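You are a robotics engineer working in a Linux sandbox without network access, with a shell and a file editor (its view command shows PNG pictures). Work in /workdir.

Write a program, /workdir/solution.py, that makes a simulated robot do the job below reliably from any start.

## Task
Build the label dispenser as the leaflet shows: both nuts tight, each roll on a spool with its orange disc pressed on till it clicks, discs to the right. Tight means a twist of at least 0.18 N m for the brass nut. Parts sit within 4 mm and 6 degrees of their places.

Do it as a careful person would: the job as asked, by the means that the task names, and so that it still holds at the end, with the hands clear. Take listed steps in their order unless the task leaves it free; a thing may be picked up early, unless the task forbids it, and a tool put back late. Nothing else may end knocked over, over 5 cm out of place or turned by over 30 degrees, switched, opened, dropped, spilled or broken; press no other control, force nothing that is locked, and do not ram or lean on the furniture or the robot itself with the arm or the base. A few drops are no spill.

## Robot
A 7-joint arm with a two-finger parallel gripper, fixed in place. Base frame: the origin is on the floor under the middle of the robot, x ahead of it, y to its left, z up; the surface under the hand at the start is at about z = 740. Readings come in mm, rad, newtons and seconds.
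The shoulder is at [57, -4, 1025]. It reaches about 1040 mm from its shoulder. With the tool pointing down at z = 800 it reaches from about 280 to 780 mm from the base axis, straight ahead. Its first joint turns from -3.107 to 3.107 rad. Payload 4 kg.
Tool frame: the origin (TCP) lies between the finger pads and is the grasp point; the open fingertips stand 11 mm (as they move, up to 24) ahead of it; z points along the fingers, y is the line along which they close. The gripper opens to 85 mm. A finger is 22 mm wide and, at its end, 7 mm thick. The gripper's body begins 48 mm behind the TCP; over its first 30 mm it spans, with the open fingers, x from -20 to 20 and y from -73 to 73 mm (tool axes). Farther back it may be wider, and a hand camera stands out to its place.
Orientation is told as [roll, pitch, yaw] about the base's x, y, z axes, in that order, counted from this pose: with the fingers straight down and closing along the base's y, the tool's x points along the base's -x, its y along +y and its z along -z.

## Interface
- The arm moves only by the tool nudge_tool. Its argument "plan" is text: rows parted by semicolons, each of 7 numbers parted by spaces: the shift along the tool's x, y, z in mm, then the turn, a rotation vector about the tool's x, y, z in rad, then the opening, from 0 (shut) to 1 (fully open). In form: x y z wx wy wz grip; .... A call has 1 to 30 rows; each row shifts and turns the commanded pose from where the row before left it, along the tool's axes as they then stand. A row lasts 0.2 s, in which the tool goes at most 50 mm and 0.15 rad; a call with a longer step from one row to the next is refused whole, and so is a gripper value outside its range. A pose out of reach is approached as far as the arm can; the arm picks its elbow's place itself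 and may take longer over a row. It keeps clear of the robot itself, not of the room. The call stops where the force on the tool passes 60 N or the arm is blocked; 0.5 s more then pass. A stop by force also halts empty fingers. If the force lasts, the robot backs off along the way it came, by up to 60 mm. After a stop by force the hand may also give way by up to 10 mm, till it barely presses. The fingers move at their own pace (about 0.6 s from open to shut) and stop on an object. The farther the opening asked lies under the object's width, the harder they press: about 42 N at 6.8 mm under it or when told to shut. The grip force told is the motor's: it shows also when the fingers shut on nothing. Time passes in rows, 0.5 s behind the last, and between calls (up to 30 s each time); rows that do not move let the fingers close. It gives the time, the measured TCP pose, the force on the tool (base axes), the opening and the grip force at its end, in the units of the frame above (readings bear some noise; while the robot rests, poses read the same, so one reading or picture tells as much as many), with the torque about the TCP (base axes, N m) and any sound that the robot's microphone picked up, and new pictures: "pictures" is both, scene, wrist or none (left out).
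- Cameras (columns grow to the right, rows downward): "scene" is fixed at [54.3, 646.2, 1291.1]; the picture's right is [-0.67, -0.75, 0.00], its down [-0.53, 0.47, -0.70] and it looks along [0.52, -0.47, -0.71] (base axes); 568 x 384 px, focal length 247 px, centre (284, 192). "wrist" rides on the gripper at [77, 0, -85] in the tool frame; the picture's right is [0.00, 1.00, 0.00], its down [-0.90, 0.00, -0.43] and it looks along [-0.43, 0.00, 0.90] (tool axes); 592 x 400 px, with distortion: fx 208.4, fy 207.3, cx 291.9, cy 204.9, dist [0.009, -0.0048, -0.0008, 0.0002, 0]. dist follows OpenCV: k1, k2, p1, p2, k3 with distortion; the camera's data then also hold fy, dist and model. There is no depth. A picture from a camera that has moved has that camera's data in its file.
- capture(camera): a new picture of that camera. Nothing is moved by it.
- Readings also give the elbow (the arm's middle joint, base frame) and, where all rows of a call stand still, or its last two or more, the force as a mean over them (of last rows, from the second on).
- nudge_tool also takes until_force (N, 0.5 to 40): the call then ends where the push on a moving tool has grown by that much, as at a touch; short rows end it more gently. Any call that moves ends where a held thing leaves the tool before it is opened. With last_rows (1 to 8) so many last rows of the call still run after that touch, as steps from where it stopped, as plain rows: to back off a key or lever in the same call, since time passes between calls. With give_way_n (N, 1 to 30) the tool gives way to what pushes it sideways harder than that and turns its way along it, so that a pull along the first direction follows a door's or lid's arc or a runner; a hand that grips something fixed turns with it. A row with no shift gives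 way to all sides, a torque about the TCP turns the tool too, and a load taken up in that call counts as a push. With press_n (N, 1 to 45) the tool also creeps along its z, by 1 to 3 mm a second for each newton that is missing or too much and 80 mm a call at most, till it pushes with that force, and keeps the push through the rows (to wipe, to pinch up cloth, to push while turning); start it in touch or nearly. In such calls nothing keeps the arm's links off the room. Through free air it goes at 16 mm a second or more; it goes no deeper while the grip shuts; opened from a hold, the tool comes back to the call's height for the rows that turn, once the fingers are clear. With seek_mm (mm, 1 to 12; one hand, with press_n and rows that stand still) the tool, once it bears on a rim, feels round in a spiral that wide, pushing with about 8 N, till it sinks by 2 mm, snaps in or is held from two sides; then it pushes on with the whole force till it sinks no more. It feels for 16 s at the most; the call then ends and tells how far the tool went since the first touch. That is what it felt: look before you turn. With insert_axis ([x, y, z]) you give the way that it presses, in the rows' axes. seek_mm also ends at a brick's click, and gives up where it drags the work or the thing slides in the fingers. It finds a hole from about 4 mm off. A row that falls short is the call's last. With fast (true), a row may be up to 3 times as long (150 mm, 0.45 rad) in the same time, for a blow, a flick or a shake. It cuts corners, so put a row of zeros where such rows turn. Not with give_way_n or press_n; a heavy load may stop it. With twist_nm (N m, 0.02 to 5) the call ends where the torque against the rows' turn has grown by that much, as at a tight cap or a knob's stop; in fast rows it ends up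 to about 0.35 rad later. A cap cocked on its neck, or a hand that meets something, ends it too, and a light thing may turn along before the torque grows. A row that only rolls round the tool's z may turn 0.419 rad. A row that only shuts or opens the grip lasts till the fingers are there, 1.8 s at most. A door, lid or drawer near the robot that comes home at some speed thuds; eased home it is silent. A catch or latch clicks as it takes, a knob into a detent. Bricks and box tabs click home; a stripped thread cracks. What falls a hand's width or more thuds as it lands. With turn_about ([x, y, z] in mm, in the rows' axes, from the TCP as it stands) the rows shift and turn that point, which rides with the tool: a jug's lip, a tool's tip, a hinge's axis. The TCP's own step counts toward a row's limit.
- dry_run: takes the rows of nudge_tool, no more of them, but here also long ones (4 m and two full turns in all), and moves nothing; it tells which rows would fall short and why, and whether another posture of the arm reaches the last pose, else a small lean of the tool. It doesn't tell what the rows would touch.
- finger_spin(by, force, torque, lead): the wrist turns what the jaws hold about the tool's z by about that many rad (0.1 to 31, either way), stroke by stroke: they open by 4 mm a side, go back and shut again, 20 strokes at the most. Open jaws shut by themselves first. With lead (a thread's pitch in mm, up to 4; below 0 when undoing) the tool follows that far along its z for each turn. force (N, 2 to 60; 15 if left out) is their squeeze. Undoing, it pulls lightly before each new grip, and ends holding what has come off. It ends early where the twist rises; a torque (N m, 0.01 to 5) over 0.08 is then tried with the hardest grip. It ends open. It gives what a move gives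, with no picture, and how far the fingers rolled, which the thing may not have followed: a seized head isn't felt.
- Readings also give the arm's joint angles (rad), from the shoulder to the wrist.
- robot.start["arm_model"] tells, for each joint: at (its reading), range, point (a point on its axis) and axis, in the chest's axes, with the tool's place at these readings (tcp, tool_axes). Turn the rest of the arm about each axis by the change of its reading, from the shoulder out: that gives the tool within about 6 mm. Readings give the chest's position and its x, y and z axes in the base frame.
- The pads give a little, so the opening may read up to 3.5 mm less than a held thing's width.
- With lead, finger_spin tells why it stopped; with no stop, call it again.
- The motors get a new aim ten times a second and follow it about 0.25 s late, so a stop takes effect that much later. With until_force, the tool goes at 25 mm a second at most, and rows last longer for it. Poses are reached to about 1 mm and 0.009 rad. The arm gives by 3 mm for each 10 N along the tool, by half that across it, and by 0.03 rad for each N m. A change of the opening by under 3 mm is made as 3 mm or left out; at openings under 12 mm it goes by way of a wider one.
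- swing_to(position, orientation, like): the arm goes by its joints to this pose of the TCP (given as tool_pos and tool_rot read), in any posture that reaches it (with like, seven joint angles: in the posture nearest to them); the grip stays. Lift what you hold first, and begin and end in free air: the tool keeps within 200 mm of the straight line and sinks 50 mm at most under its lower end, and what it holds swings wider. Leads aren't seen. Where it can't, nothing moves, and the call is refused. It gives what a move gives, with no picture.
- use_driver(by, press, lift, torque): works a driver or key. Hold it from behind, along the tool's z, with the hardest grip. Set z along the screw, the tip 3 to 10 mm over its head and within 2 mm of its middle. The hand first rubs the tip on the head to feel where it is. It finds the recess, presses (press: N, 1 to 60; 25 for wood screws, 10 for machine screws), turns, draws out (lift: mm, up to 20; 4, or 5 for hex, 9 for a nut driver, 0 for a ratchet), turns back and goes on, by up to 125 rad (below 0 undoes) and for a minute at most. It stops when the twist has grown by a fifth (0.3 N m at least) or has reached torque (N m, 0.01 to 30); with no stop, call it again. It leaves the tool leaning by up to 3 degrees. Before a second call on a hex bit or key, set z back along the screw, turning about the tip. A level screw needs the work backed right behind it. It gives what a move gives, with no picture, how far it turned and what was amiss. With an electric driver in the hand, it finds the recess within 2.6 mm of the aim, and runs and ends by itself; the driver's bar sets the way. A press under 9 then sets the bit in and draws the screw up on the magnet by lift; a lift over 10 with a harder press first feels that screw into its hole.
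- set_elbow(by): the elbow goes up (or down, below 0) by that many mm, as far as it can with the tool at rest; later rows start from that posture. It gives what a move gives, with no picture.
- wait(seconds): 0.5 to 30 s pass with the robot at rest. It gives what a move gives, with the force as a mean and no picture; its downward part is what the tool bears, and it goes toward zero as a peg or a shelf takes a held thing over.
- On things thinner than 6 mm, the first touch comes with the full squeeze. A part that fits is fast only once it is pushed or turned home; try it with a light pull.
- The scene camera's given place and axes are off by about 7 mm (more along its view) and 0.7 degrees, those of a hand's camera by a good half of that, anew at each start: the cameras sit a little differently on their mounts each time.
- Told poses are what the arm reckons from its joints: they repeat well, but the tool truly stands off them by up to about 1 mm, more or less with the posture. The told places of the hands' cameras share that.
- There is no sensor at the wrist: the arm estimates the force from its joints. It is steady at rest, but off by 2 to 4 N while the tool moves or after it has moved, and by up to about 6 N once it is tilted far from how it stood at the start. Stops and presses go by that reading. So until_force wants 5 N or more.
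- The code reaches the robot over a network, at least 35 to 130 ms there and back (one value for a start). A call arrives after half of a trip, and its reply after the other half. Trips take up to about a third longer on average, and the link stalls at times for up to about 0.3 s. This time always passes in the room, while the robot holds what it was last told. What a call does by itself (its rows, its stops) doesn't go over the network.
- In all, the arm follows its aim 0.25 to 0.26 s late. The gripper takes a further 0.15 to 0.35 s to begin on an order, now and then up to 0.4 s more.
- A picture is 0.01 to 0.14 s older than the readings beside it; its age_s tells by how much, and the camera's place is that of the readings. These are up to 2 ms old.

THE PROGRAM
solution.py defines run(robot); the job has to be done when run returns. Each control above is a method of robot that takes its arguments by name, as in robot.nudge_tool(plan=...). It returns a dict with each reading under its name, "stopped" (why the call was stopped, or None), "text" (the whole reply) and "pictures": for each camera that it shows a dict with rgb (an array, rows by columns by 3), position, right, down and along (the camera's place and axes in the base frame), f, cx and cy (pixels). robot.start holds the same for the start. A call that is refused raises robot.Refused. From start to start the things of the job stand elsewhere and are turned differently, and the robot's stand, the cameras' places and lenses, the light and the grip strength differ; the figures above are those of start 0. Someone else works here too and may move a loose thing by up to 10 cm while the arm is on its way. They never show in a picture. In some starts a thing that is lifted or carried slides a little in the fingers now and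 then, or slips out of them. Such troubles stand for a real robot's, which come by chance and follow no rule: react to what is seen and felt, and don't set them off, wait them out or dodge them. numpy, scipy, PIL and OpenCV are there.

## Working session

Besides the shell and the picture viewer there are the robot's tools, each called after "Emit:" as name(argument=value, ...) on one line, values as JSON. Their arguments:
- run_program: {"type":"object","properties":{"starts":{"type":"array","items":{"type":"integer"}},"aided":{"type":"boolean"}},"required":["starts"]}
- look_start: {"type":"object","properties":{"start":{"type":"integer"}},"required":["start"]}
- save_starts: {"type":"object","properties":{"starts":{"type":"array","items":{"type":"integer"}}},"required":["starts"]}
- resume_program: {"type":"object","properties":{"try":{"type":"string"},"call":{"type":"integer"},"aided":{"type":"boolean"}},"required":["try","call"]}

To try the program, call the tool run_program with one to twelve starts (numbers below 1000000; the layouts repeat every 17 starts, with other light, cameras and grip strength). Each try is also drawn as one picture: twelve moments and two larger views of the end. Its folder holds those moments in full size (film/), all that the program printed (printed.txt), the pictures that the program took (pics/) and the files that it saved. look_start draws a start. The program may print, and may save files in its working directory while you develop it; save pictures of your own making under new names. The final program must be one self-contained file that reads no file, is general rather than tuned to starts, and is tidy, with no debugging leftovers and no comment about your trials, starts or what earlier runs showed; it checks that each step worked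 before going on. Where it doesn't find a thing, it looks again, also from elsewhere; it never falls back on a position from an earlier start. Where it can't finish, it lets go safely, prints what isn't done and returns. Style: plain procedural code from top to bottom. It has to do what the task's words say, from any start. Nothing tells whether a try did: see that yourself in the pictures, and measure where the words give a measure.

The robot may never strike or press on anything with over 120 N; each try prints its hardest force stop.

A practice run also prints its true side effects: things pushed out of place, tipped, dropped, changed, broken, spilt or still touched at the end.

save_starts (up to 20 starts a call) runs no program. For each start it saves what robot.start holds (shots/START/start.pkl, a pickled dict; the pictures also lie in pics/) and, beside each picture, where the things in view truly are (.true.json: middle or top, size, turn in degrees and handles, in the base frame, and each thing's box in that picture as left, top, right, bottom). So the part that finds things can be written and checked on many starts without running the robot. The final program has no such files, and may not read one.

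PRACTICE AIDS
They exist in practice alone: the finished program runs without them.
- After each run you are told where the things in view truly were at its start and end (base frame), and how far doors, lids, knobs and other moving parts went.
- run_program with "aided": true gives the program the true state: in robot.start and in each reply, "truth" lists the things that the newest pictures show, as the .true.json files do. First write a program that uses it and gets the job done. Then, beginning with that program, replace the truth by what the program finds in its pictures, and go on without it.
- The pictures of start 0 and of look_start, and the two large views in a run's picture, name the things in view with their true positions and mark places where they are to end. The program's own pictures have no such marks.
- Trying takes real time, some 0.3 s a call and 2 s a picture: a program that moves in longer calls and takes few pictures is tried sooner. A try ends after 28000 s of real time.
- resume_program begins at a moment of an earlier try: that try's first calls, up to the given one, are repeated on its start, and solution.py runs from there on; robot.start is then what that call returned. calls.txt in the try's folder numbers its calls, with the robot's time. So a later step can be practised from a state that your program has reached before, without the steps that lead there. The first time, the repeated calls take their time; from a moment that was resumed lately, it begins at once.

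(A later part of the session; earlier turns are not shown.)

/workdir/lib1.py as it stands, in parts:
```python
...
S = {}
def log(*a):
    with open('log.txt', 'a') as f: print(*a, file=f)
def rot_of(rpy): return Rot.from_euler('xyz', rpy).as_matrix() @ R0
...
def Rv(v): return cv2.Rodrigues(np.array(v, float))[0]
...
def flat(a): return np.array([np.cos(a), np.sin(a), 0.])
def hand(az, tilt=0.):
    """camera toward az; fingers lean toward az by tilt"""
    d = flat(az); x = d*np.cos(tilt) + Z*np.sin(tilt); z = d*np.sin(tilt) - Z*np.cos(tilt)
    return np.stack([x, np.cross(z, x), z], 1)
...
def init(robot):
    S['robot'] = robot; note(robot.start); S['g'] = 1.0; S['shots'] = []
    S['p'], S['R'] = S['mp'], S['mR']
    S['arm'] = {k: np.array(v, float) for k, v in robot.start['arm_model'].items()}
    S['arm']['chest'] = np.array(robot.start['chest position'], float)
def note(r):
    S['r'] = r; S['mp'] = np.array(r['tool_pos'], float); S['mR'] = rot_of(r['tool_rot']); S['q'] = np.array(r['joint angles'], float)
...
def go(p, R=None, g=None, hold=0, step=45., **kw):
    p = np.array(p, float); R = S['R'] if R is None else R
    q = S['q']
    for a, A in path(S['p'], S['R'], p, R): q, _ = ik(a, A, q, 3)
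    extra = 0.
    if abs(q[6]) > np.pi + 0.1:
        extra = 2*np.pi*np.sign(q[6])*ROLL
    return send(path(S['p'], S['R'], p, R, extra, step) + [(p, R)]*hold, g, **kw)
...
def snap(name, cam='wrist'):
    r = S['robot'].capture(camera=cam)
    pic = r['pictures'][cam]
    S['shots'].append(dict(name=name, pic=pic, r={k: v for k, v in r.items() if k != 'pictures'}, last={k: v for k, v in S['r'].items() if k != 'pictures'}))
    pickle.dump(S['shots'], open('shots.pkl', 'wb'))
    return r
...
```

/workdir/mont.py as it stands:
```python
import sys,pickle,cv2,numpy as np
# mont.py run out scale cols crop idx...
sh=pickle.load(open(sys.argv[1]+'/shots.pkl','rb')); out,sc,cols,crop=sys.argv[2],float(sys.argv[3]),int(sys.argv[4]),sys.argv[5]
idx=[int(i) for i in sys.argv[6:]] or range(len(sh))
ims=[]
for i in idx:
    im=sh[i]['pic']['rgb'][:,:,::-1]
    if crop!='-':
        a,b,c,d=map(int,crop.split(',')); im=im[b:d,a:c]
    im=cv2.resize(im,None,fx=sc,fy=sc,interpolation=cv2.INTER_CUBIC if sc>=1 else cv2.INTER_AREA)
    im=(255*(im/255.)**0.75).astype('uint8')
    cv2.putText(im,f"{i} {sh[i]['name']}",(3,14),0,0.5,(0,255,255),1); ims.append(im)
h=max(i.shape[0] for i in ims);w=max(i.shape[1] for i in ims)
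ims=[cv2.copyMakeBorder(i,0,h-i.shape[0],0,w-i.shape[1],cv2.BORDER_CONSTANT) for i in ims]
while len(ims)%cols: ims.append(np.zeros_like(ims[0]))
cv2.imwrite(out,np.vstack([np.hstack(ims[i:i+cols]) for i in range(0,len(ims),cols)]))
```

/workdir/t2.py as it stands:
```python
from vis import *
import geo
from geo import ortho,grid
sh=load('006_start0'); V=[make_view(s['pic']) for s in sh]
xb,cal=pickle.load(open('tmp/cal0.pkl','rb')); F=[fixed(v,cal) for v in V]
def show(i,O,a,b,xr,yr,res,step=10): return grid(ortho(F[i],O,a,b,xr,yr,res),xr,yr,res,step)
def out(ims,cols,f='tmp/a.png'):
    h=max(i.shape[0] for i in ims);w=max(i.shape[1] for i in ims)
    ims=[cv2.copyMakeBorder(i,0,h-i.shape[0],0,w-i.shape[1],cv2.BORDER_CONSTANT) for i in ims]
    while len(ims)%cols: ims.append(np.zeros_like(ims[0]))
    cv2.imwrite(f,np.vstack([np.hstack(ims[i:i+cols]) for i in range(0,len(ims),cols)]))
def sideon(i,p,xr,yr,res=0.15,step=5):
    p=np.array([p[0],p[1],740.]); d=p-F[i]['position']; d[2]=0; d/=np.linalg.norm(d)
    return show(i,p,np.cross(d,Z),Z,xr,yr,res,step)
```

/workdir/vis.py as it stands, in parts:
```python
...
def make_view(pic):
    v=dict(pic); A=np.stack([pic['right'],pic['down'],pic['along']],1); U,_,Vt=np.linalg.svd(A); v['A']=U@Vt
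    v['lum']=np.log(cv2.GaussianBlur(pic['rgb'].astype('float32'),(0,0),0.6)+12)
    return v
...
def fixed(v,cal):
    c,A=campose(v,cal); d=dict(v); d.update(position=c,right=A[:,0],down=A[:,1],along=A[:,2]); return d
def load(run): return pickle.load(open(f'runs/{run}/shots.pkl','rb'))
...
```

View /workdir/tmp/a.png

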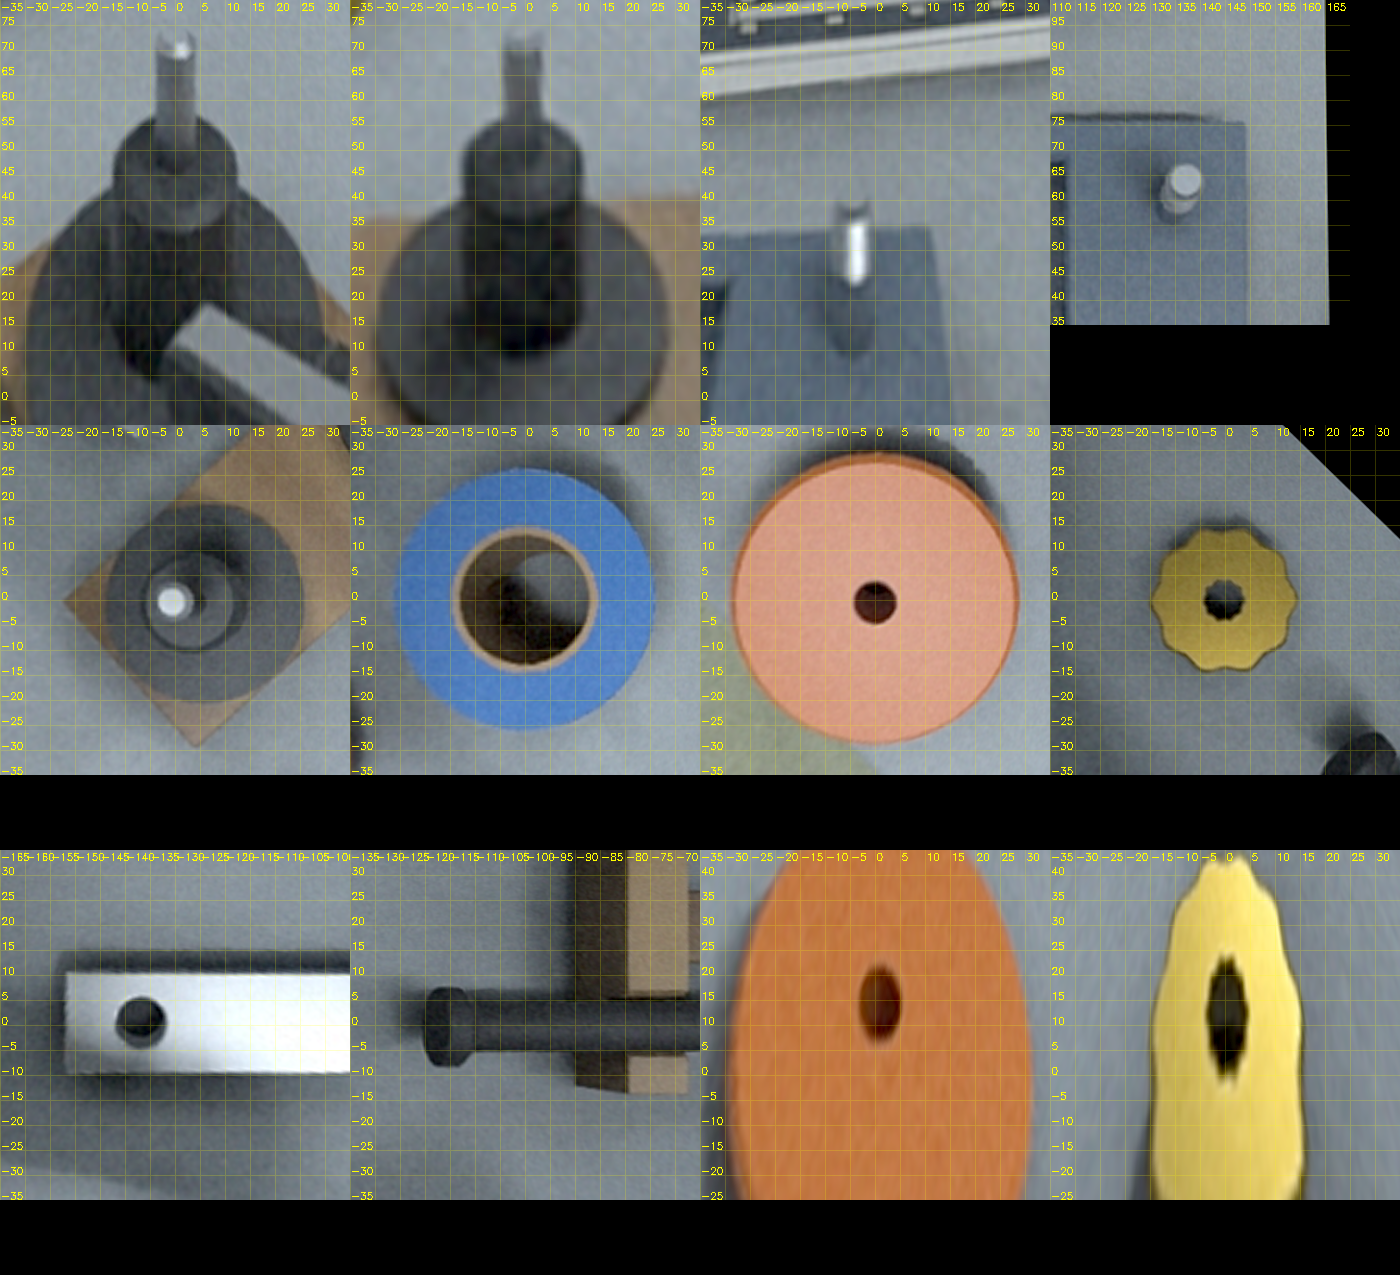

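```bash
cd /workdir && cat > e1.py <<'EOF'
def run(robot):
    init(robot); z = Z
    def elbow(by):
        r = robot.set_elbow(by=by); note(r); log('ELBOW', r['text'].replace('\n', '|'))
    log(robot.start['elbow']); elbow(200)
    go([560, 100, 900], hand(0.2)); elbow(200)
    def side(name, t, az, tilt, dist, h, roll=0, g=None, lat=0):
        R = hand(np.radians(az), np.radians(tilt)) @ Rv(Z*np.radians(roll)); p = np.array([t[0], t[1], 740 + h]) - flat(np.radians(az))*dist + flat(np.radians(az+90))*lat
        go(S['p']*[1, 1, 0] + 930*z); go(p*[1, 1, 0] + 930*z, R, g); go(p, hold=2); snap(name)
    side('roll', [709, 153], 10, 75, 60, 60)
    side('spool', [643, 270], 5, 80, 40, 62, g=1)
    side('spool', [643, 270], 5, 80, 60, 75, roll=-90, g=0)
    go(S['p'] + 100*z); go([450, 300, 930], hand(0.7), 1); elbow(200)
    side('stud', [469-97+45, 405+97+45], 50, 80, 60, 60, g=1)
    go(S['p'] + 100*z); go([250, 450, 930], hand(1.2), 1); elbow(200)
    side('disc', [106, 495], 140, 70, 60, 30, roll=90, g=0)
    side('nut', [38, 452], 150, 70, 60, 30, roll=90, g=0)
    go(S['p'] + 150*z); go([250, 450, 930], hand(1.2), 1); elbow(200)
    for g in (1, 0.7, 0.45, 0.3, 0.17, 0):
        go([250, 450, 930], hand(1.2), g, hold=5); snap('g%.2f' % g)
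    for az, g in ((48, 1), (138, 1), (138, 0.3)):
        go([235, 485, 1080], hand(np.radians(az)), g, hold=4); snap('hand', 'scene')
    for g in (1, 0.7, 0.45, 0.17, 0):
        go([250, 390, 800], hand(np.radians(135)), g, hold=4)
        go([250, 390, 740], until_force=6); log(S['r']['text'].replace('\n', '|'))
        r = robot.wait(seconds=0.5); note(r); log('TOUCH', g, r['tool_pos'], r['force'], r['gripper_width'])
EOF
cat lib1.py e1.py > solution.py
```

```text
(no output)
```

Emit:
run_program(starts=[0])

```text
start 0: the program ran to its end; ended at 112 s after 69 calls; force stops 0; side effects: ld bar is still touched; picture: runs/007_start0/film.png
truly, at the start (base frame, mm): dispenser base middle [469.0, 405.0, 763.0], turned -45.0 degrees; side plate middle [187.0, 609.0, 769.0], turned -41.0 degrees; side plate middle [239.0, 585.0, 769.0], turned -57.0 degrees; side plate middle [288.0, 559.0, 769.0], turned -45.0 degrees; side plate middle [312.0, 528.0, 769.0], turned -52.0 degrees; locking bar middle [371.0, 298.0, 746.0], turned -36.0 degrees; steel rod middle [339.0, 210.0, 757.0], turned 41.0 degrees; rubber rod middle [306.0, 181.0, 757.0], turned 41.0 degrees; spool middle [510.0, 150.0, 780.0], turned -48.0 degrees; red label roll middle [649.0, 35.0, 760.0], turned 129.0 degrees; spool middle [576.0, 210.0, 780.0], turned -48.0 degrees; yellow label roll middle [709.0, 153.0, 760.0], turned 80.0 degrees; spool middle [643.0, 270.0, 780.0], turned -48.0 degrees; blue label roll middle [540.0, 46.0, 760.0], turned 162.0 degrees; brass nut middle [38.0, 452.0, 747.0], turned 39.0 degrees; brass nut middle [204.0, 301.0, 747.0], turned -89.0 degrees
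truly, at the end (base frame, mm): dispenser base middle [469.0, 405.0, 763.0], turned -45.0 degrees; side plate middle [187.0, 609.0, 769.0], turned -41.0 degrees; side plate middle [239.0, 585.0, 769.0], turned -57.0 degrees; side plate middle [288.0, 559.0, 769.0], turned -45.0 degrees; side plate middle [312.0, 528.0, 769.0], turned -52.0 degrees; locking bar middle [371.0, 298.0, 746.0], turned -36.0 degrees; rubber rod middle [306.0, 181.0, 757.0], turned 41.0 degrees; spool middle [509.0, 150.0, 780.0], turned -48.0 degrees; red label roll middle [649.0, 35.0, 760.0], turned 129.0 degrees; spool middle [576.0, 209.0, 780.0], turned -47.0 degrees; yellow label roll middle [709.0, 153.0, 760.0], turned 80.0 degrees; spool middle [643.0, 270.0, 780.0], turned -48.0 degrees; brass nut middle [38.0, 452.0, 747.0], turned 39.0 degrees; brass nut middle [204.0, 301.0, 747.0], turned -89.0 degrees; clip disc middle [106.0, 495.0, 748.0], turned -166.0 degrees; clip disc middle [158.0, 400.0, 748.0], turned 4.0 degrees
```

```bash
cd /workdir && python3 mont.py runs/007_start0 tmp/a.png 0.75 4 - 0 1 2 3 4 5 6 8 11 12 13 14; grep 'ELBOW' runs/007_start0/log.txt | sed 's/tool_pos.*joint ang//; s/chest pos.*axes//' | cut -c1-220;  grep 'TOUCH\|out of' runs/007_start0/log.txt | cut -c1-200; tail -3 runs/007_start0/log.txt | cut -c1-600
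```

```text
ELBOW clock: 2.6|les: [-0.328, 0.494, -0.464, 1.405, 0.222, 1.293, 2.991]|elbow: [245.1, -68.9, 1396.9]|out of reach, approached as far as the arm can: row 1|: [[1.0, 0.0, 0.0], [0.0, 1.0, 0.0], [0.0, 0.0, 1.0]]
ELBOW clock: 8.5|les: [0.335, 0.613, 0.232, 1.506, -0.157, 1.042, 0.136]|elbow: [291.0, 75.1, 1367.9]|out of reach, approached as far as the arm can: row 1|: [[1.0, 0.0, 0.0], [0.0, 1.0, 0.0], [0.0, 0.0, 1.0]]
ELBOW clock: 30.7|les: [0.349, 0.592, -0.499, 1.508, -2.838, -1.121, 2.934]|elbow: [279.8, 73.0, 1375.9]|out of reach, approached as far as the arm can: row 1|: [[1.0, 0.0, 0.0], [0.0, 1.0, 0.0], [0.0, 0.0, 1.0]]
ELBOW clock: 47.5|les: [1.442, 0.548, 0.428, 1.545, -0.246, 1.107, 0.239]|elbow: [95.2, 219.0, 1383.0]|: [[1.0, 0.0, 0.0], [0.0, 1.0, 0.0], [0.0, 0.0, 1.0]]
ELBOW clock: 62.7|les: [1.407, 0.543, 0.379, 1.545, -0.22, 1.1, 0.22]|elbow: [100.9, 215.0, 1383.9]|out of reach, approached as far as the arm can: row 1|: [[1.0, 0.0, 0.0], [0.0, 1.0, 0.0], [0.0, 0.0, 1.0]]
ELBOW clock: 2.6|tool_pos: [542.7, -17.3, 1002.4]|tool_rot: [0.002, 0.0, 0.0]|force: [-0.7, -0.1, -0.1]|wrist_torque: [0.08, -0.13, 0.05]|gripper_width: 85.1|grasp_force: 0.1|joint angles: [-0.328, 0.
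ELBOW clock: 8.5|tool_pos: [560.6, 100.1, 899.2]|tool_rot: [-0.003, 0.0, -2.941]|force: [0.9, -0.3, -0.8]|wrist_torque: [0.16, 0.07, 0.38]|gripper_width: 85.1|grasp_force: 0.1|joint angles: [0.335, 0.
ELBOW clock: 30.7|tool_pos: [450.3, 300.1, 930.4]|tool_rot: [0.002, -0.002, -2.44]|force: [0.7, -0.4, -1.7]|wrist_torque: [0.19, -0.07, 0.19]|gripper_width: 85.1|grasp_force: 0.1|joint angles: [0.349,
out of reach, approached as far as the arm can: row 2 (row 2: joint 2, 5 at its end (1 is at the shoulder); short by 23.0 mm and 0.0 rad)
ELBOW clock: 62.7|tool_pos: [250.6, 450.7, 929.7]|tool_rot: [-0.003, -0.002, -1.944]|force: [0.7, 0.2, -2.6]|wrist_torque: [-0.01, 0.08, 0.17]|gripper_width: 84.7|grasp_force: 0.0|joint angles: [1.407
TOUCH 1 [250.1, 391.0, 750.3] [0.8, 0.9, 0.5] 85.1
TOUCH 0.7 [249.0, 390.0, 758.3] [0.2, 0.0, 0.0] 60.1
TOUCH 0.45 [250.5, 390.8, 762.2] [0.8, 0.7, -1.1] 38.1
TOUCH 0.17 [250.8, 390.4, 775.6] [0.0, 0.1, 0.0] 14.1
TOUCH 0 [249.4, 389.7, 775.1] [-0.7, 0.6, -0.8] 0.0
stopped in row 2: the force on the tool changed by as much as was asked; the commanded pose now lies on the row's line, as far along as the tool got
clock: 110.9|tool_pos: [249.5, 389.7, 775.1]|tool_rot: [0.003, -0.006, -0.784]|force: [-0.8, 0.7, -0.4]|wrist_torque: [-0.27, -0.25, 0.22]|gripper_width: 0.0|grasp_force: 32.1|joint angles: [1.159, 0.682, 0.056, 1.899, -0.056, 0.559, 1.29]|elbow: [170.8, 241.1, 1350.8]|joints allow a turn about the tool's z of: [5.411, -2.793]|chest position: [-0.0, 0.1, 1024.8]|chest axes: [[1.0, 0.0, 0.0], [0.0, 1.0, 0.0], [0.0, 0.0, 1.0]]|stopped in row 2: the force on the tool changed by as much as was asked; the commanded pose now lies on the row's line, as far along as the tool got
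TOUCH 0 [249.4, 389.7, 775.1] [-0.7, 0.6, -0.8] 0.0
```

View /workdir/tmp/a.png

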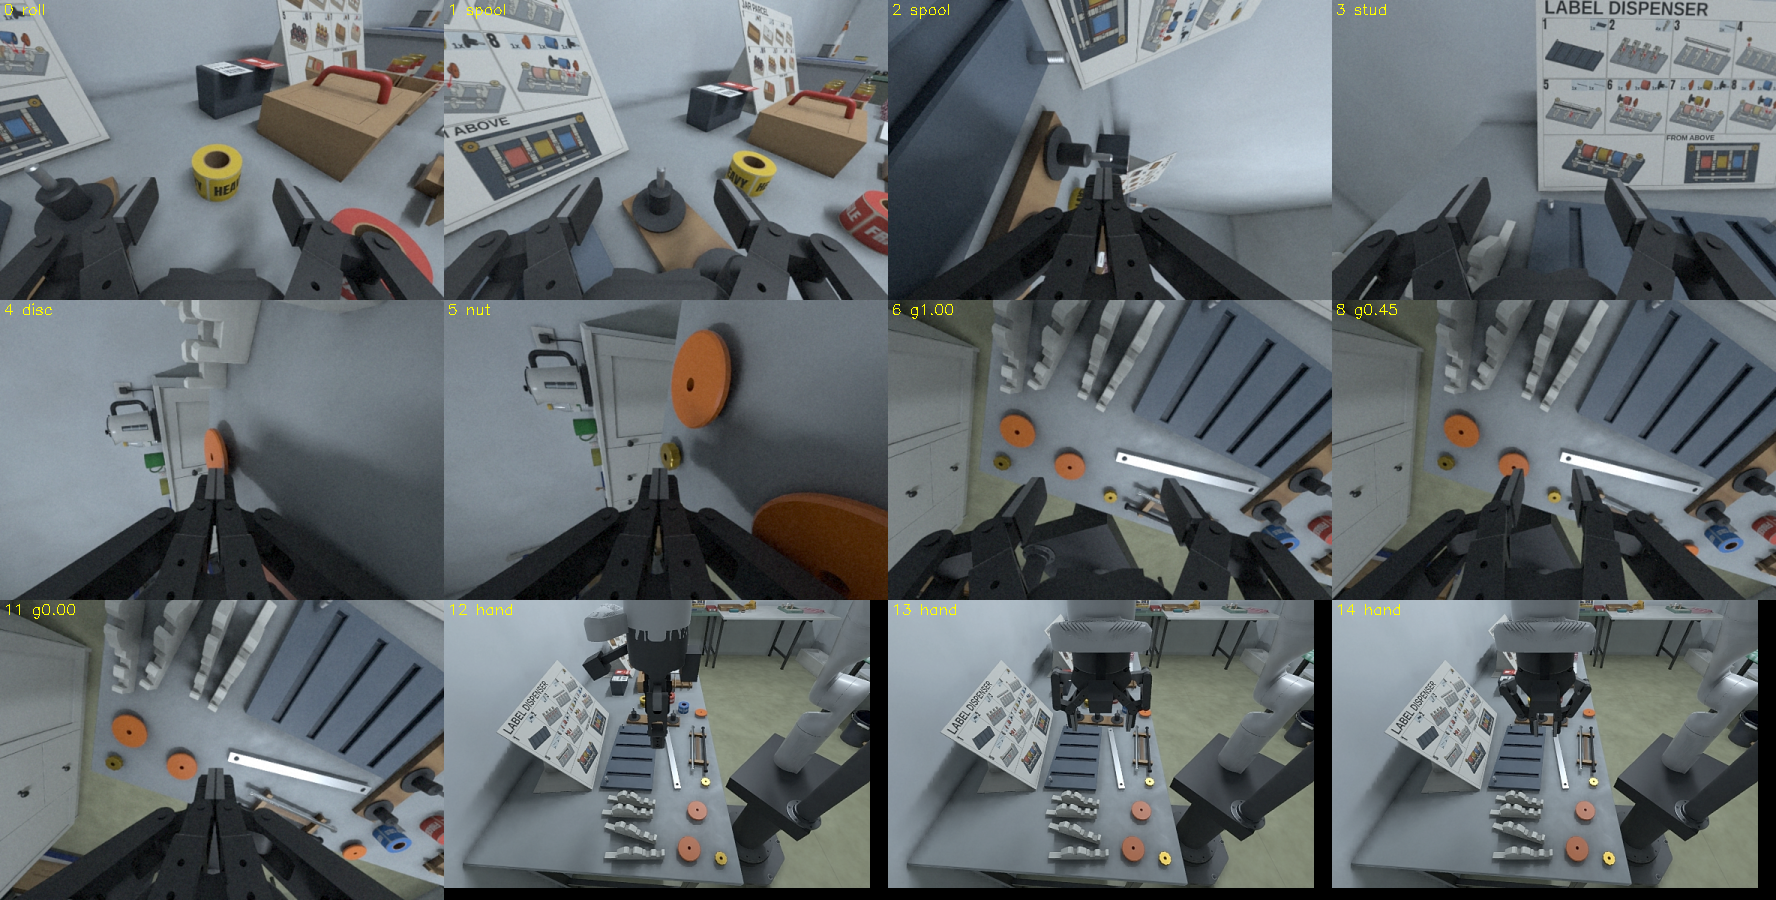

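```bash
cd /workdir && python3 - <<'EOF'
import t2
from t2 import *
sh=load('007_start0'); F[:]=[fixed(make_view(s['pic']),cal if s['name']!='hand' else np.zeros(6)) for s in sh]
u=flat(xb[2]);v=flat(xb[2]+np.pi/2);B=np.array([xb[0],xb[1],740])
a=[sideon(2,[643,270],(-35,35),(-5,80),0.2),sideon(2,B+137*u+64*v,(-35,35),(-5,80),0.2),sideon(5,[105.7,494.5],(-35,35),(-25,60),0.2),sideon(5,[38,452],(-35,35),(-25,60),0.2)]
from lib1 import rot_of
b=[]
for i in (12,13,14):
    l=sh[i]['last']; R=rot_of(l['tool_rot']); e=R[:,0] if i==12 else R[:,1]
    b.append(show(i,l['tool_pos'],e,-R[:,2],(-120,113),(-40,210),0.5,20))
cv2.imwrite('tmp/a.png',np.vstack([np.hstack(a)[:,:1398],np.hstack(b)]))
EOF
```

```text
(no output)
```

View /workdir/tmp/a.png

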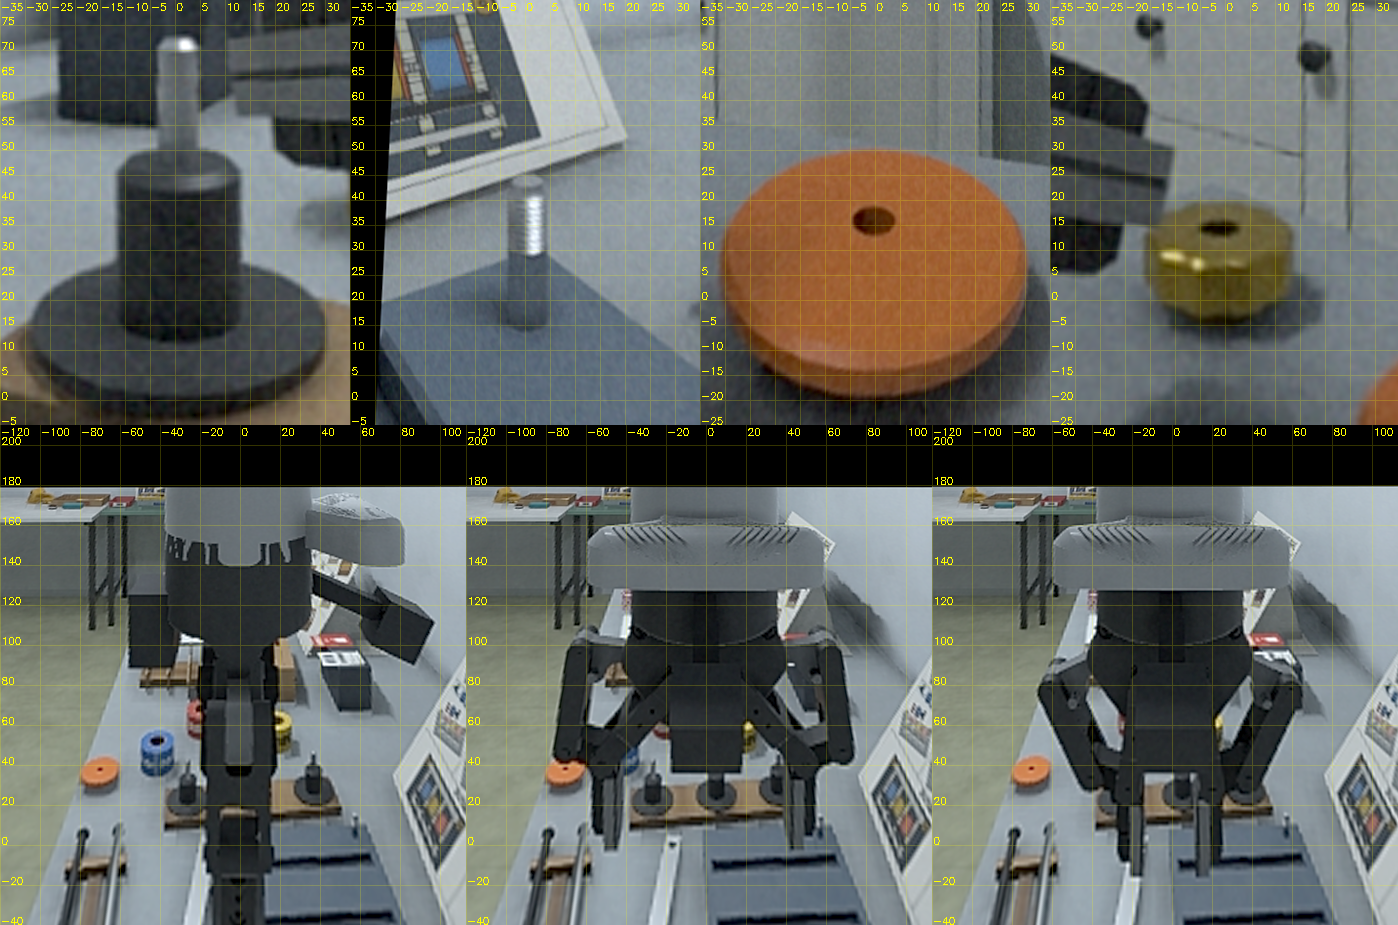

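```bash
mkdir -p /workdir/src && cd /workdir && cat > src/a_head.py <<'EOF'
"""Builds the label dispenser: plates, locking bar, nuts, rods, then three loaded spools.

Lengths are in mm, angles in rad, poses are 4 x 4 matrices in the robot's base frame.
Parts are found by laying their known outlines over the hand camera's pictures.
"""
import cv2
import numpy as np
from scipy.spatial.transform import Rotation

X, Y, Z = np.eye(3)
TABLE = 740.0
S = {}          # what is known during a run: the robot, its readings, the parts' poses


# ---------------------------------------------------------------- poses

def pose(place=(0, 0, 0), turn=(0, 0, 0)):
    T = np.eye(4)
    T[:3, :3] = cv2.Rodrigues(np.array(turn, float))[0]
    T[:3, 3] = place
    return T


def inv(T):
    return np.linalg.inv(T)


def apply(T, points):
    return np.asarray(points, float) @ T[:3, :3].T + T[:3, 3]


def turn_of(T):
    return Rotation.from_matrix(T[:3, :3]).as_rotvec()


def shifted(T, by):
    return pose(by) @ T


def norm(v):
    return float(np.linalg.norm(v))


def level(angle):
    return np.array([np.cos(angle), np.sin(angle), 0.0])


def heading(v):
    return float(np.arctan2(v[1], v[0]))


def wrap(angle):
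    return (angle + np.pi) % (2 * np.pi) - np.pi


def between(a, b):
    """The shortest turn that takes direction a to direction b."""
    axis = np.cross(a, b)
    return axis / max(norm(axis), 1e-9) * np.arctan2(norm(axis), a @ b)


EOF
cat > src/b_shapes.py <<'EOF'
# ---------------------------------------------------------------- the parts' shapes

def line(a, b, gap=6.0):
    """Points along an edge, each with the edge's direction."""
    a, b = np.array(a, float), np.array(b, float)
    n = max(1, round(norm(b - a) / gap))
    along = (np.arange(n)[:, None] + 0.5) / n
    return np.c_[a + (b - a) * along, np.tile((b - a) / norm(b - a), (n, 1))]


def ring(radius, z, x=0.0, y=0.0):
    a = np.linspace(0, 2 * np.pi, int(np.clip(radius * 2, 12, 44)), endpoint=False)
    c, s = np.cos(a), np.sin(a)
    return np.c_[x + radius * c, y + radius * s, z + 0 * a, -s, c, 0 * a]


def raster(profile):
    mask = np.zeros((800, 1400), np.uint8)
    cv2.fillPoly(mask, [np.int32(np.round((np.array(profile) + (175, 125)) * 4))], 1)
    return cv2.erode(mask, np.ones((3, 3), np.uint8)) > 0


def prism(profile, half, marks=(), gap=6.0):
    """A (y, z) profile drawn out along x from -half to half."""
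    edges = list(marks)
    for a, b in zip(profile, profile[1:] + profile[:1]):
        edges += [line((x, *a), (x, *b), gap) for x in (-half, half)]
        edges.append(line((-half, *a), (half, *a), min(gap, half * 0.7)))
    return dict(half=half, mask=raster(profile), edges=np.vstack(edges), walls=[])


def block(length, width, height, marks=(), gap=8.0):
    y = width / 2
    return prism([(-y, 0), (y, 0), (y, height), (-y, height)], length / 2, marks, gap)


def turned(profile):
    """An (r, z) profile turned about z."""
    walls = [(a[0], a[1], b[1]) for a, b in zip(profile, profile[1:]) if a[0] == b[0] > 0]
    mirrored = [(r if r else -2, z) for r, z in profile]
    return dict(half=None, mask=raster(mirrored), walls=walls,
                edges=np.vstack([ring(r, z) for r, z in profile if r]))


def slot_rim(u):
    corners = [(u + x * 8.3, y * 76.3, 17.3) for x, y in ((-1, -1), (1, -1), (1, 1), (-1, 1))]
    return np.vstack([line(a, b, 8) for a, b in zip(corners, corners[1:] + corners[:1])])


SLOTS = (-103.5, -34.5, 34.5, 103.5)
STUD_U, STUD_V = 137.0, 64.0
HOLES = (-90.0, 0.0, 90.0)
SHAPES = {
    "base": block(310, 170, 18),
    "slots": dict(block(1, 1, 1), edges=np.vstack([slot_rim(u) for u in SLOTS]) + [0, 0, 0.7, 0, 0, 0]),
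    "stud": turned([(0, 0), (4, 0), (4, 26), (0, 27)]),
    "plate": prism([(-75, 0), (75, 0), (75, 14), (40, 14), (40, 38), (20, 58), (11, 58), (10, 42), (0, 42),
                    (-1, 58), (-9, 58), (-21, 46), (-21, 36), (-29, 36), (-30, 22), (-41, 22), (-42, 36),
                    (-54, 36), (-55, 22), (-66, 22), (-67, 36), (-75, 36)], 7.0),
    "bar": block(304, 20, 12, [ring(5.2, 12, x) for x in (-STUD_U, STUD_U)]),
    "nut": turned([(4, 0), (14, 0), (14, 14.5), (4, 14.5)]),
    "rod": turned([(0, -119), (8, -119), (8, -114), (5, -114), (5, 114), (8, 114), (8, 119), (0, 119)]),
    "holder": block(250, 50, 14),
    "spool": turned([(0, 0), (4, 0), (4, 7), (29, 7), (29, 11), (12.2, 11), (12.2, 40), (4, 40), (4, 65), (0, 66)]),
    "roll": turned([(13, 0), (26, 0), (26, 40), (13, 40)]),
    "disc": turned([(4.3, 0), (12, 0), (12, 12), (29, 12), (29, 16), (4.3, 16)]),
}


def inside(name, points):
    """Which of the points, given in the shape's own frame, lie in its material."""
    shape = SHAPES[name]
    if shape["half"] is None:
        across, within = np.hypot(points[..., 0], points[..., 1]), True
    else:
        across, within = points[..., 1], abs(points[..., 0]) < shape["half"] - 0.25
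    column = np.clip((across + 175) * 4 + 0.5, 0, 1399).astype(int)
    row = np.clip((points[..., 2] + 125) * 4 + 0.5, 0, 799).astype(int)
    return shape["mask"][row, column] & within


def outline(pieces, eye, others=()):
    """The edge points of the pieces, each a (shape, pose), that can be seen from eye."""
    found = []
    for name, T in pieces:
        edges = [SHAPES[name]["edges"]]
        local = apply(inv(T), eye)
        for radius, low, high in SHAPES[name]["walls"]:
            if norm(local[:2]) > 1.2 * radius:
                for side in (-1, 1):
                    rim = radius * level(heading(local) + side * np.arccos(radius / norm(local[:2])))
                    edges.append(line(rim + low * Z, rim + high * Z, 3 + abs(high - low) / 60))
        edges = np.vstack(edges)
        found.append(np.c_[apply(T, edges[:, :3]), edges[:, 3:] @ T[:3, :3].T])
    found = np.vstack(found)
    toward = eye - found[:, :3]
    toward /= np.linalg.norm(toward, axis=1, keepdims=True)
    rays = found[:, None, :3] + toward[:, None] * (0.8 + np.arange(30.0) ** 1.4)[:, None]
    hidden = abs((toward * found[:, 3:]).sum(1)) > 0.93
    for name, T in [*pieces, *others]:
        hidden |= inside(name, apply(inv(T), rays)).any(1)
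    return found[~hidden]


EOF
python3 - <<'EOF'
import pickle,numpy as np
from lib1 import rot_of
L=[]
for s in range(17):
    d=pickle.load(open(f'shots/{s}/start.pkl','rb')); c=d['pictures']['wrist']; R=rot_of(d['tool_rot'])
    L.append(np.r_[R.T@(c['position']-d['tool_pos']),R.T@c['along'],R.T@c['right'],c['cx'],c['cy'],c['fy'],c['dist'][:2]])
np.set_printoptions(suppress=True,precision=4,linewidth=170)
print(np.mean(L,0),np.std(L,0),sep='\n')
EOF
```

```text
[ 76.7087  -0.0492 -84.2901  -0.4306   0.0001   0.9026  -0.0002   1.      -0.0002 291.9    204.9    207.3      0.009   -0.0048]
[0.292  0.354  0.1138 0.0008 0.001  0.0004 0.0009 0.     0.0012 0.     0.     0.     0.     0.    ]
```

```bash
cd /workdir && cat > src/c_vision.py <<'EOF'
# ---------------------------------------------------------------- pictures

EYE = pose((76.6, 0, -84.3), -0.4451 * Y) @ pose(turn=np.pi / 2 * Z)     # the hand camera in the tool frame


def fingertip(width):
    """How far the fingertips stand ahead of the TCP at an opening."""
    return 24 - 13 * (max(width - 5, 0) / 80) ** 2.3


def hand_boxes(width):
    """The hand as boxes (low corner, high corner) in the tool frame: fingers first."""
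    half, tip = width / 2, fingertip(width)
    boxes = []
    for side in (-1, 1):
        for x, y0, y1, z0, z1 in ((11, half, half + 7.5, tip - 9, tip), (11, half, half + 14, tip - 38, tip - 9),
                                  (19, half + 2, half + 27, tip - 55, tip - 34),
                                  (19, half, 52 + half / 2, -95, tip - 55)):
            boxes.append(((-x, min(side * y0, side * y1), z0), (x, max(side * y0, side * y1), z1)))
    return boxes + [((-20, -40, -80), (20, 40, -48)), ((-56, -40, -135), (40, 40, -80)),
                    ((40, -22, -135), (100, 22, -82)), ((-45, -48, -200), (84, 48, -135)),
                    ((-48, -48, -350), (48, 48, -200))]


def corners(low, high):
    return np.array([(x, y, z) for x in (low[0], high[0]) for y in (low[1], high[1]) for z in (low[2], high[2])])


def make_view(picture, width=None):
    """A picture made ready for fitting; width is the opening, for the hand's camera."""
    view = dict(picture, told=np.eye(4), on_hand=width is not None)
    u, _, vt = np.linalg.svd(np.stack([picture["right"], picture["down"], picture["along"]], 1))
    view["told"][:3, :3] = u @ vt
    view["told"][:3, 3] = picture["position"]
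    view["log"] = np.log(cv2.GaussianBlur(picture["rgb"].astype(np.float32), (0, 0), 0.6) + 10)
    free = np.zeros(picture["rgb"].shape[:2], np.float32)
    free[3:-3, 3:-3] = 1
    if view["on_hand"]:
        view["tool"] = view["told"] @ inv(EYE)
        for box in hand_boxes(width)[:9]:
            hull = cv2.convexHull(np.int32(project(view, apply(view["tool"], corners(*box)))))
            cv2.fillConvexPoly(free, hull, 0)
        free = cv2.erode(free, np.ones((5, 5), np.uint8))
    view["free"] = free
    return view


def camera(view):
    return view["told"] @ S["mount"] if view["on_hand"] else view["told"]


def project(view, points, lens=None):
    p = apply(inv(camera(view) if lens is None else lens), points)
    depth = np.maximum(p[..., 2], 0.4 * np.hypot(p[..., 0], p[..., 1]) + 1e-6)
    x, y = p[..., 0] / depth, p[..., 1] / depth
    k1, k2, p1, p2, _ = view.get("dist", np.zeros(5))
    r2 = x * x + y * y
    grow = 1 + k1 * r2 + k2 * r2 * r2
    column = view["f"] * (x * grow + 2 * p1 * x * y + p2 * (r2 + 2 * x * x)) + view["cx"]
    row = view.get("fy", view["f"]) * (y * grow + p1 * (r2 + 2 * y * y) + 2 * p2 * x * y) + view["cy"]
    return np.stack([column, row], -1)


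def sample(image, pixels):
    flat = pixels.astype(np.float32).reshape(len(pixels), -1, 2)
    values = cv2.remap(image, flat[..., 0], flat[..., 1], cv2.INTER_LINEAR, borderMode=cv2.BORDER_REPLICATE)
    return values.reshape(pixels.shape[:-1] + image.shape[2:])


# ---------------------------------------------------------------- fitting a shape to pictures

def placed(model, T):
    return [(name, T @ local) for name, local in model]


def scan(view, model, T, reach, others):
    """The model's visible edge points, and the picture's edge strength across each, in half pixels."""
    edges = outline(placed(model, T), camera(view)[:3, 3], others)
    if len(edges):
        edges = edges[sample(view["free"], project(view, edges[:, :3])) > 0.9]
    if len(edges) < 4:
        return None
    at = project(view, edges[:, :3])
    along = project(view, edges[:, :3] + 0.2 * edges[:, 3:]) - at
    along /= np.linalg.norm(along, axis=1, keepdims=True) + 1e-9
    normal = along[:, ::-1] * (1, -1)
    steps = np.arange(-2 * reach - 2, 2 * reach + 3) / 2
    across = at[:, None] + steps[:, None] * normal[:, None]
    strip = sample(view["log"], across[:, :, None] + np.array([-1.5, 0, 1.5])[:, None] * along[:, None, None]).mean(2)
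    slope = np.sqrt(((strip[:, 2:] - strip[:, :-2]) ** 2).mean(2)) * sample(view["free"], across[:, 1:-1])
    before, slope, after = slope[:, :-2], slope[:, 1:-1], slope[:, 2:]
    peak = (slope >= before) & (slope > after) & (slope > 0.5 * cv2.dilate(slope, np.ones((1, 11), np.uint8)))
    strength = peak * np.clip(slope - 0.018, 0, None) / (slope + 0.02)
    offset = steps[2:-2] + 0.25 * (after - before) / np.maximum(2 * slope - before - after, 1e-6)
    return dict(view=view, points=apply(inv(T), edges[:, :3]), at=at, normal=normal, strength=strength, offset=offset)


def nudged(T, frame, by):
    return frame @ pose(by[:3], by[3:]) @ inv(frame) @ T


def misfit(scans, T, mount=None):
    """How far, in pixels, the scanned points lie from where they were scanned when the model is at T."""
    return np.concatenate([((project(s["view"], apply(T, s["points"]), None if mount is None else s["view"]["told"] @ mount)
                             - s["at"]) * s["normal"]).sum(1) for s in scans])


def nearest_edges(scans, near):
    strength, offset = (np.vstack([s[key] for s in scans]) for key in ("strength", "offset"))
    best = (strength * np.exp(-0.5 * (offset / near) ** 2)).argmax(1)
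    rows = np.arange(len(best))
    return offset[rows, best], strength[rows, best]


def solve(residual, count, weight, scale):
    """Robust least squares; the unknowns are in units of their expected spread."""
    r = residual(np.zeros(count))
    J = np.stack([(residual(0.01 * e) - r) / 0.01 for e in np.eye(count)], 1)
    x = np.zeros(count)
    for soft in (4, 2, 1, 1, 1, 1):
        w = weight / (1 + ((r + J @ x) / (scale * soft)) ** 2) ** 2
        x = -np.linalg.solve(J.T @ (J * w[:, None]) + np.eye(count), J.T @ (w * r))
    return x


def fit(views, model, T, spread, frame=None, others=(), reach=10):
    """Moves the model from T onto the pictures' edges. spread says how far it may shift along and turn
    about the axes of frame. Gives the pose and the share of its outline that was seen there."""
    frame = pose(T[:3, 3]) if frame is None else frame
    spread = np.array(spread, float)
    ways = np.diag(spread)[spread > 0]
    dice = np.random.default_rng(0)
    for stage, span in enumerate((reach, 3, 2, 2)):
        scans = [s for s in (scan(view, model, T, span, others) for view in views) if s]
        if not scans:
            return T, 0.0
        if stage == 3 or not len(ways):
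            offset, strength = nearest_edges(scans, 0.8)
            return T, float(((abs(offset) < 0.9) & (strength > 0.15)).sum() / (len(offset) + 4))
        if stage == 0:
            J = np.stack([misfit(scans, nudged(T, frame, 0.01 * way)) / 0.01 for way in ways])
            strength = np.vstack([s["strength"] for s in scans]).astype(np.float32)
            keep = dice.permutation(len(strength))[:400]
            tries = dice.uniform(-1, 1, (3000, len(ways)))
            for blur in (1.5, 1.2, 0.9, 0.7, 0.6):
                bell = np.exp(-0.5 * (np.arange(-8, 9) / 2 / blur) ** 2).astype(np.float32)
                worth = np.max([b * np.roll(np.pad(strength[keep], ((0, 0), (9, 9))), k - 8, 1)
                                for k, b in enumerate(bell)], 0)
                index = np.clip(np.round(2 * tries @ J[:, keep]).astype(int) + 2 * span + 9, 0, worth.shape[1] - 1)
                score = worth[np.arange(len(keep)), index].mean(1) - 0.015 * (tries ** 2).mean(1)
                best = tries[np.argsort(-score)[:40]]
                jitter = 0.5 * blur * np.linalg.cholesky(inv(J @ J.T / J.shape[1] + 9 * np.eye(len(ways))))
                tries = np.vstack([best, np.repeat(best, 30, 0) + dice.normal(size=(1200, len(ways))) @ jitter.T])
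            T = nudged(T, frame, best[0] @ ways)
        else:
            offset, strength = nearest_edges(scans, span / 2.5)
            step = solve(lambda x: misfit(scans, nudged(T, frame, x @ ways)) - offset, len(ways), strength, 0.7)
            T = nudged(T, frame, step @ ways)


EOF
cat > dev.py <<'EOF'
import glob, pickle, os
for _f in sorted(glob.glob('/workdir/src/[a-y]_*.py')): exec(compile(open(_f).read(), _f, 'exec'))
np.set_printoptions(suppress=True, precision=2, linewidth=170)
def load(run): return pickle.load(open(glob.glob(f'/workdir/runs/{run}*/shots.pkl')[0], 'rb'))
def over(view, model, T, sc=3, crop=None, others=(), gamma=0.7):
    im = cv2.resize((255*(view['rgb'][:, :, ::-1]/255.)**gamma).astype('uint8'), None, fx=sc, fy=sc, interpolation=cv2.INTER_CUBIC)
    e = outline(placed(model, T), camera(view)[:3, 3], others); a = project(view, e[:, :3]); fr = sample(view['free'], a) > 0.9 if len(a) else []
    b = project(view, e[:, :3] + e[:, 3:]*0.3) - a; b /= np.linalg.norm(b, axis=1, keepdims=True) + 1e-9; a = (a + 0.5)*sc - 0.5
    for q, t, f in zip(a, b, fr):
        if abs(q).max() < 5000: cv2.line(im, tuple(np.int32(np.round((q - t*1.5)*16))), tuple(np.int32(np.round((q + t*1.5)*16))), (0, 0, 255) if f else (255, 0, 0), 1, cv2.LINE_AA, 4)
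    if crop and len(a):
        w, h = crop if isinstance(crop, tuple) else (crop, crop); half = np.array([w, h])//2
        c = np.clip(np.median(a, 0).astype(int), half, np.array(im.shape[1::-1]) - half); im = im[c[1]-half[1]:c[1]+half[1], c[0]-half[0]:c[0]+half[0]]
    return im.copy()
def label(im, t): cv2.putText(im, str(t), (3, 14), 0, 0.45, (0, 255, 255), 1); return im
def out(ims, cols, f='/workdir/tmp/a.png'):
    h = max(i.shape[0] for i in ims); w = max(i.shape[1] for i in ims)
    ims = [cv2.copyMakeBorder(i, 0, h-i.shape[0], 0, w-i.shape[1], cv2.BORDER_CONSTANT) for i in ims]
    while len(ims) % cols: ims.append(np.zeros_like(ims[0]))
    cv2.imwrite(f, np.vstack([np.hstack(ims[i:i+cols]) for i in range(0, len(ims), cols)]))
def one(name): return [(name, np.eye(4))]
def at(x, y, z, yaw=0): return pose((x, y, z), np.radians(yaw)*Z)
def xyz(T): return np.r_[T[:3, 3], np.degrees(heading(T[:3, 0]))]
EOF
cat > t3.py <<'EOF'
from dev import *
xb,cal=pickle.load(open('tmp/cal0.pkl','rb')); S['mount']=pose(cal[:3],cal[3:])
V=[make_view(s['pic'],s['last']['gripper_width']) for s in load('006')]
W=[make_view(s['pic'],s['last']['gripper_width']) for s in load('007')[:12]]
EOF
python3 - <<'EOF'
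from t3 import *
import time
print(EYE)
ims=[]
pl=[at(187,609,740,-41),at(239,585,740,-57),at(288,559,740,-45),at(312,528,740,-52)]
for k,idx in ((0,(19,22,25,20)),(2,(19,20,21))):
  for i in idx:
    t=time.time(); T,q=fit([V[i]],one('plate'),shifted(pl[k],(3,-3,0)),(6,6,0,0,0,.08),others=[('plate',p) for j,p in enumerate(pl) if j!=k]); print(k,i,xyz(T),round(q,2),round(time.time()-t,2))
    if k==0: ims.append(over(V[i],one('plate'),T,3,(800,450)))
out(ims,2)
EOF
```

```text
[[  0.    -0.9   -0.43  76.6 ]
 [  1.     0.     0.     0.  ]
 [  0.    -0.43   0.9  -84.3 ]
 [  0.     0.     0.     1.  ]]
0 19 [187.01 608.67 740.   -41.28] 0.71 0.02
0 22 [186.86 608.73 740.   -41.33] 0.67 0.01
0 25 [186.61 608.6  740.   -41.41] 0.66 0.01
0 20 [187.25 608.52 740.   -41.21] 0.56 0.01
2 19 [288.71 559.81 740.   -45.15] 0.59 0.01
2 20 [288.05 559.32 740.   -45.14] 0.76 0.01
2 21 [288.04 559.51 740.   -45.08] 0.71 0.01
```

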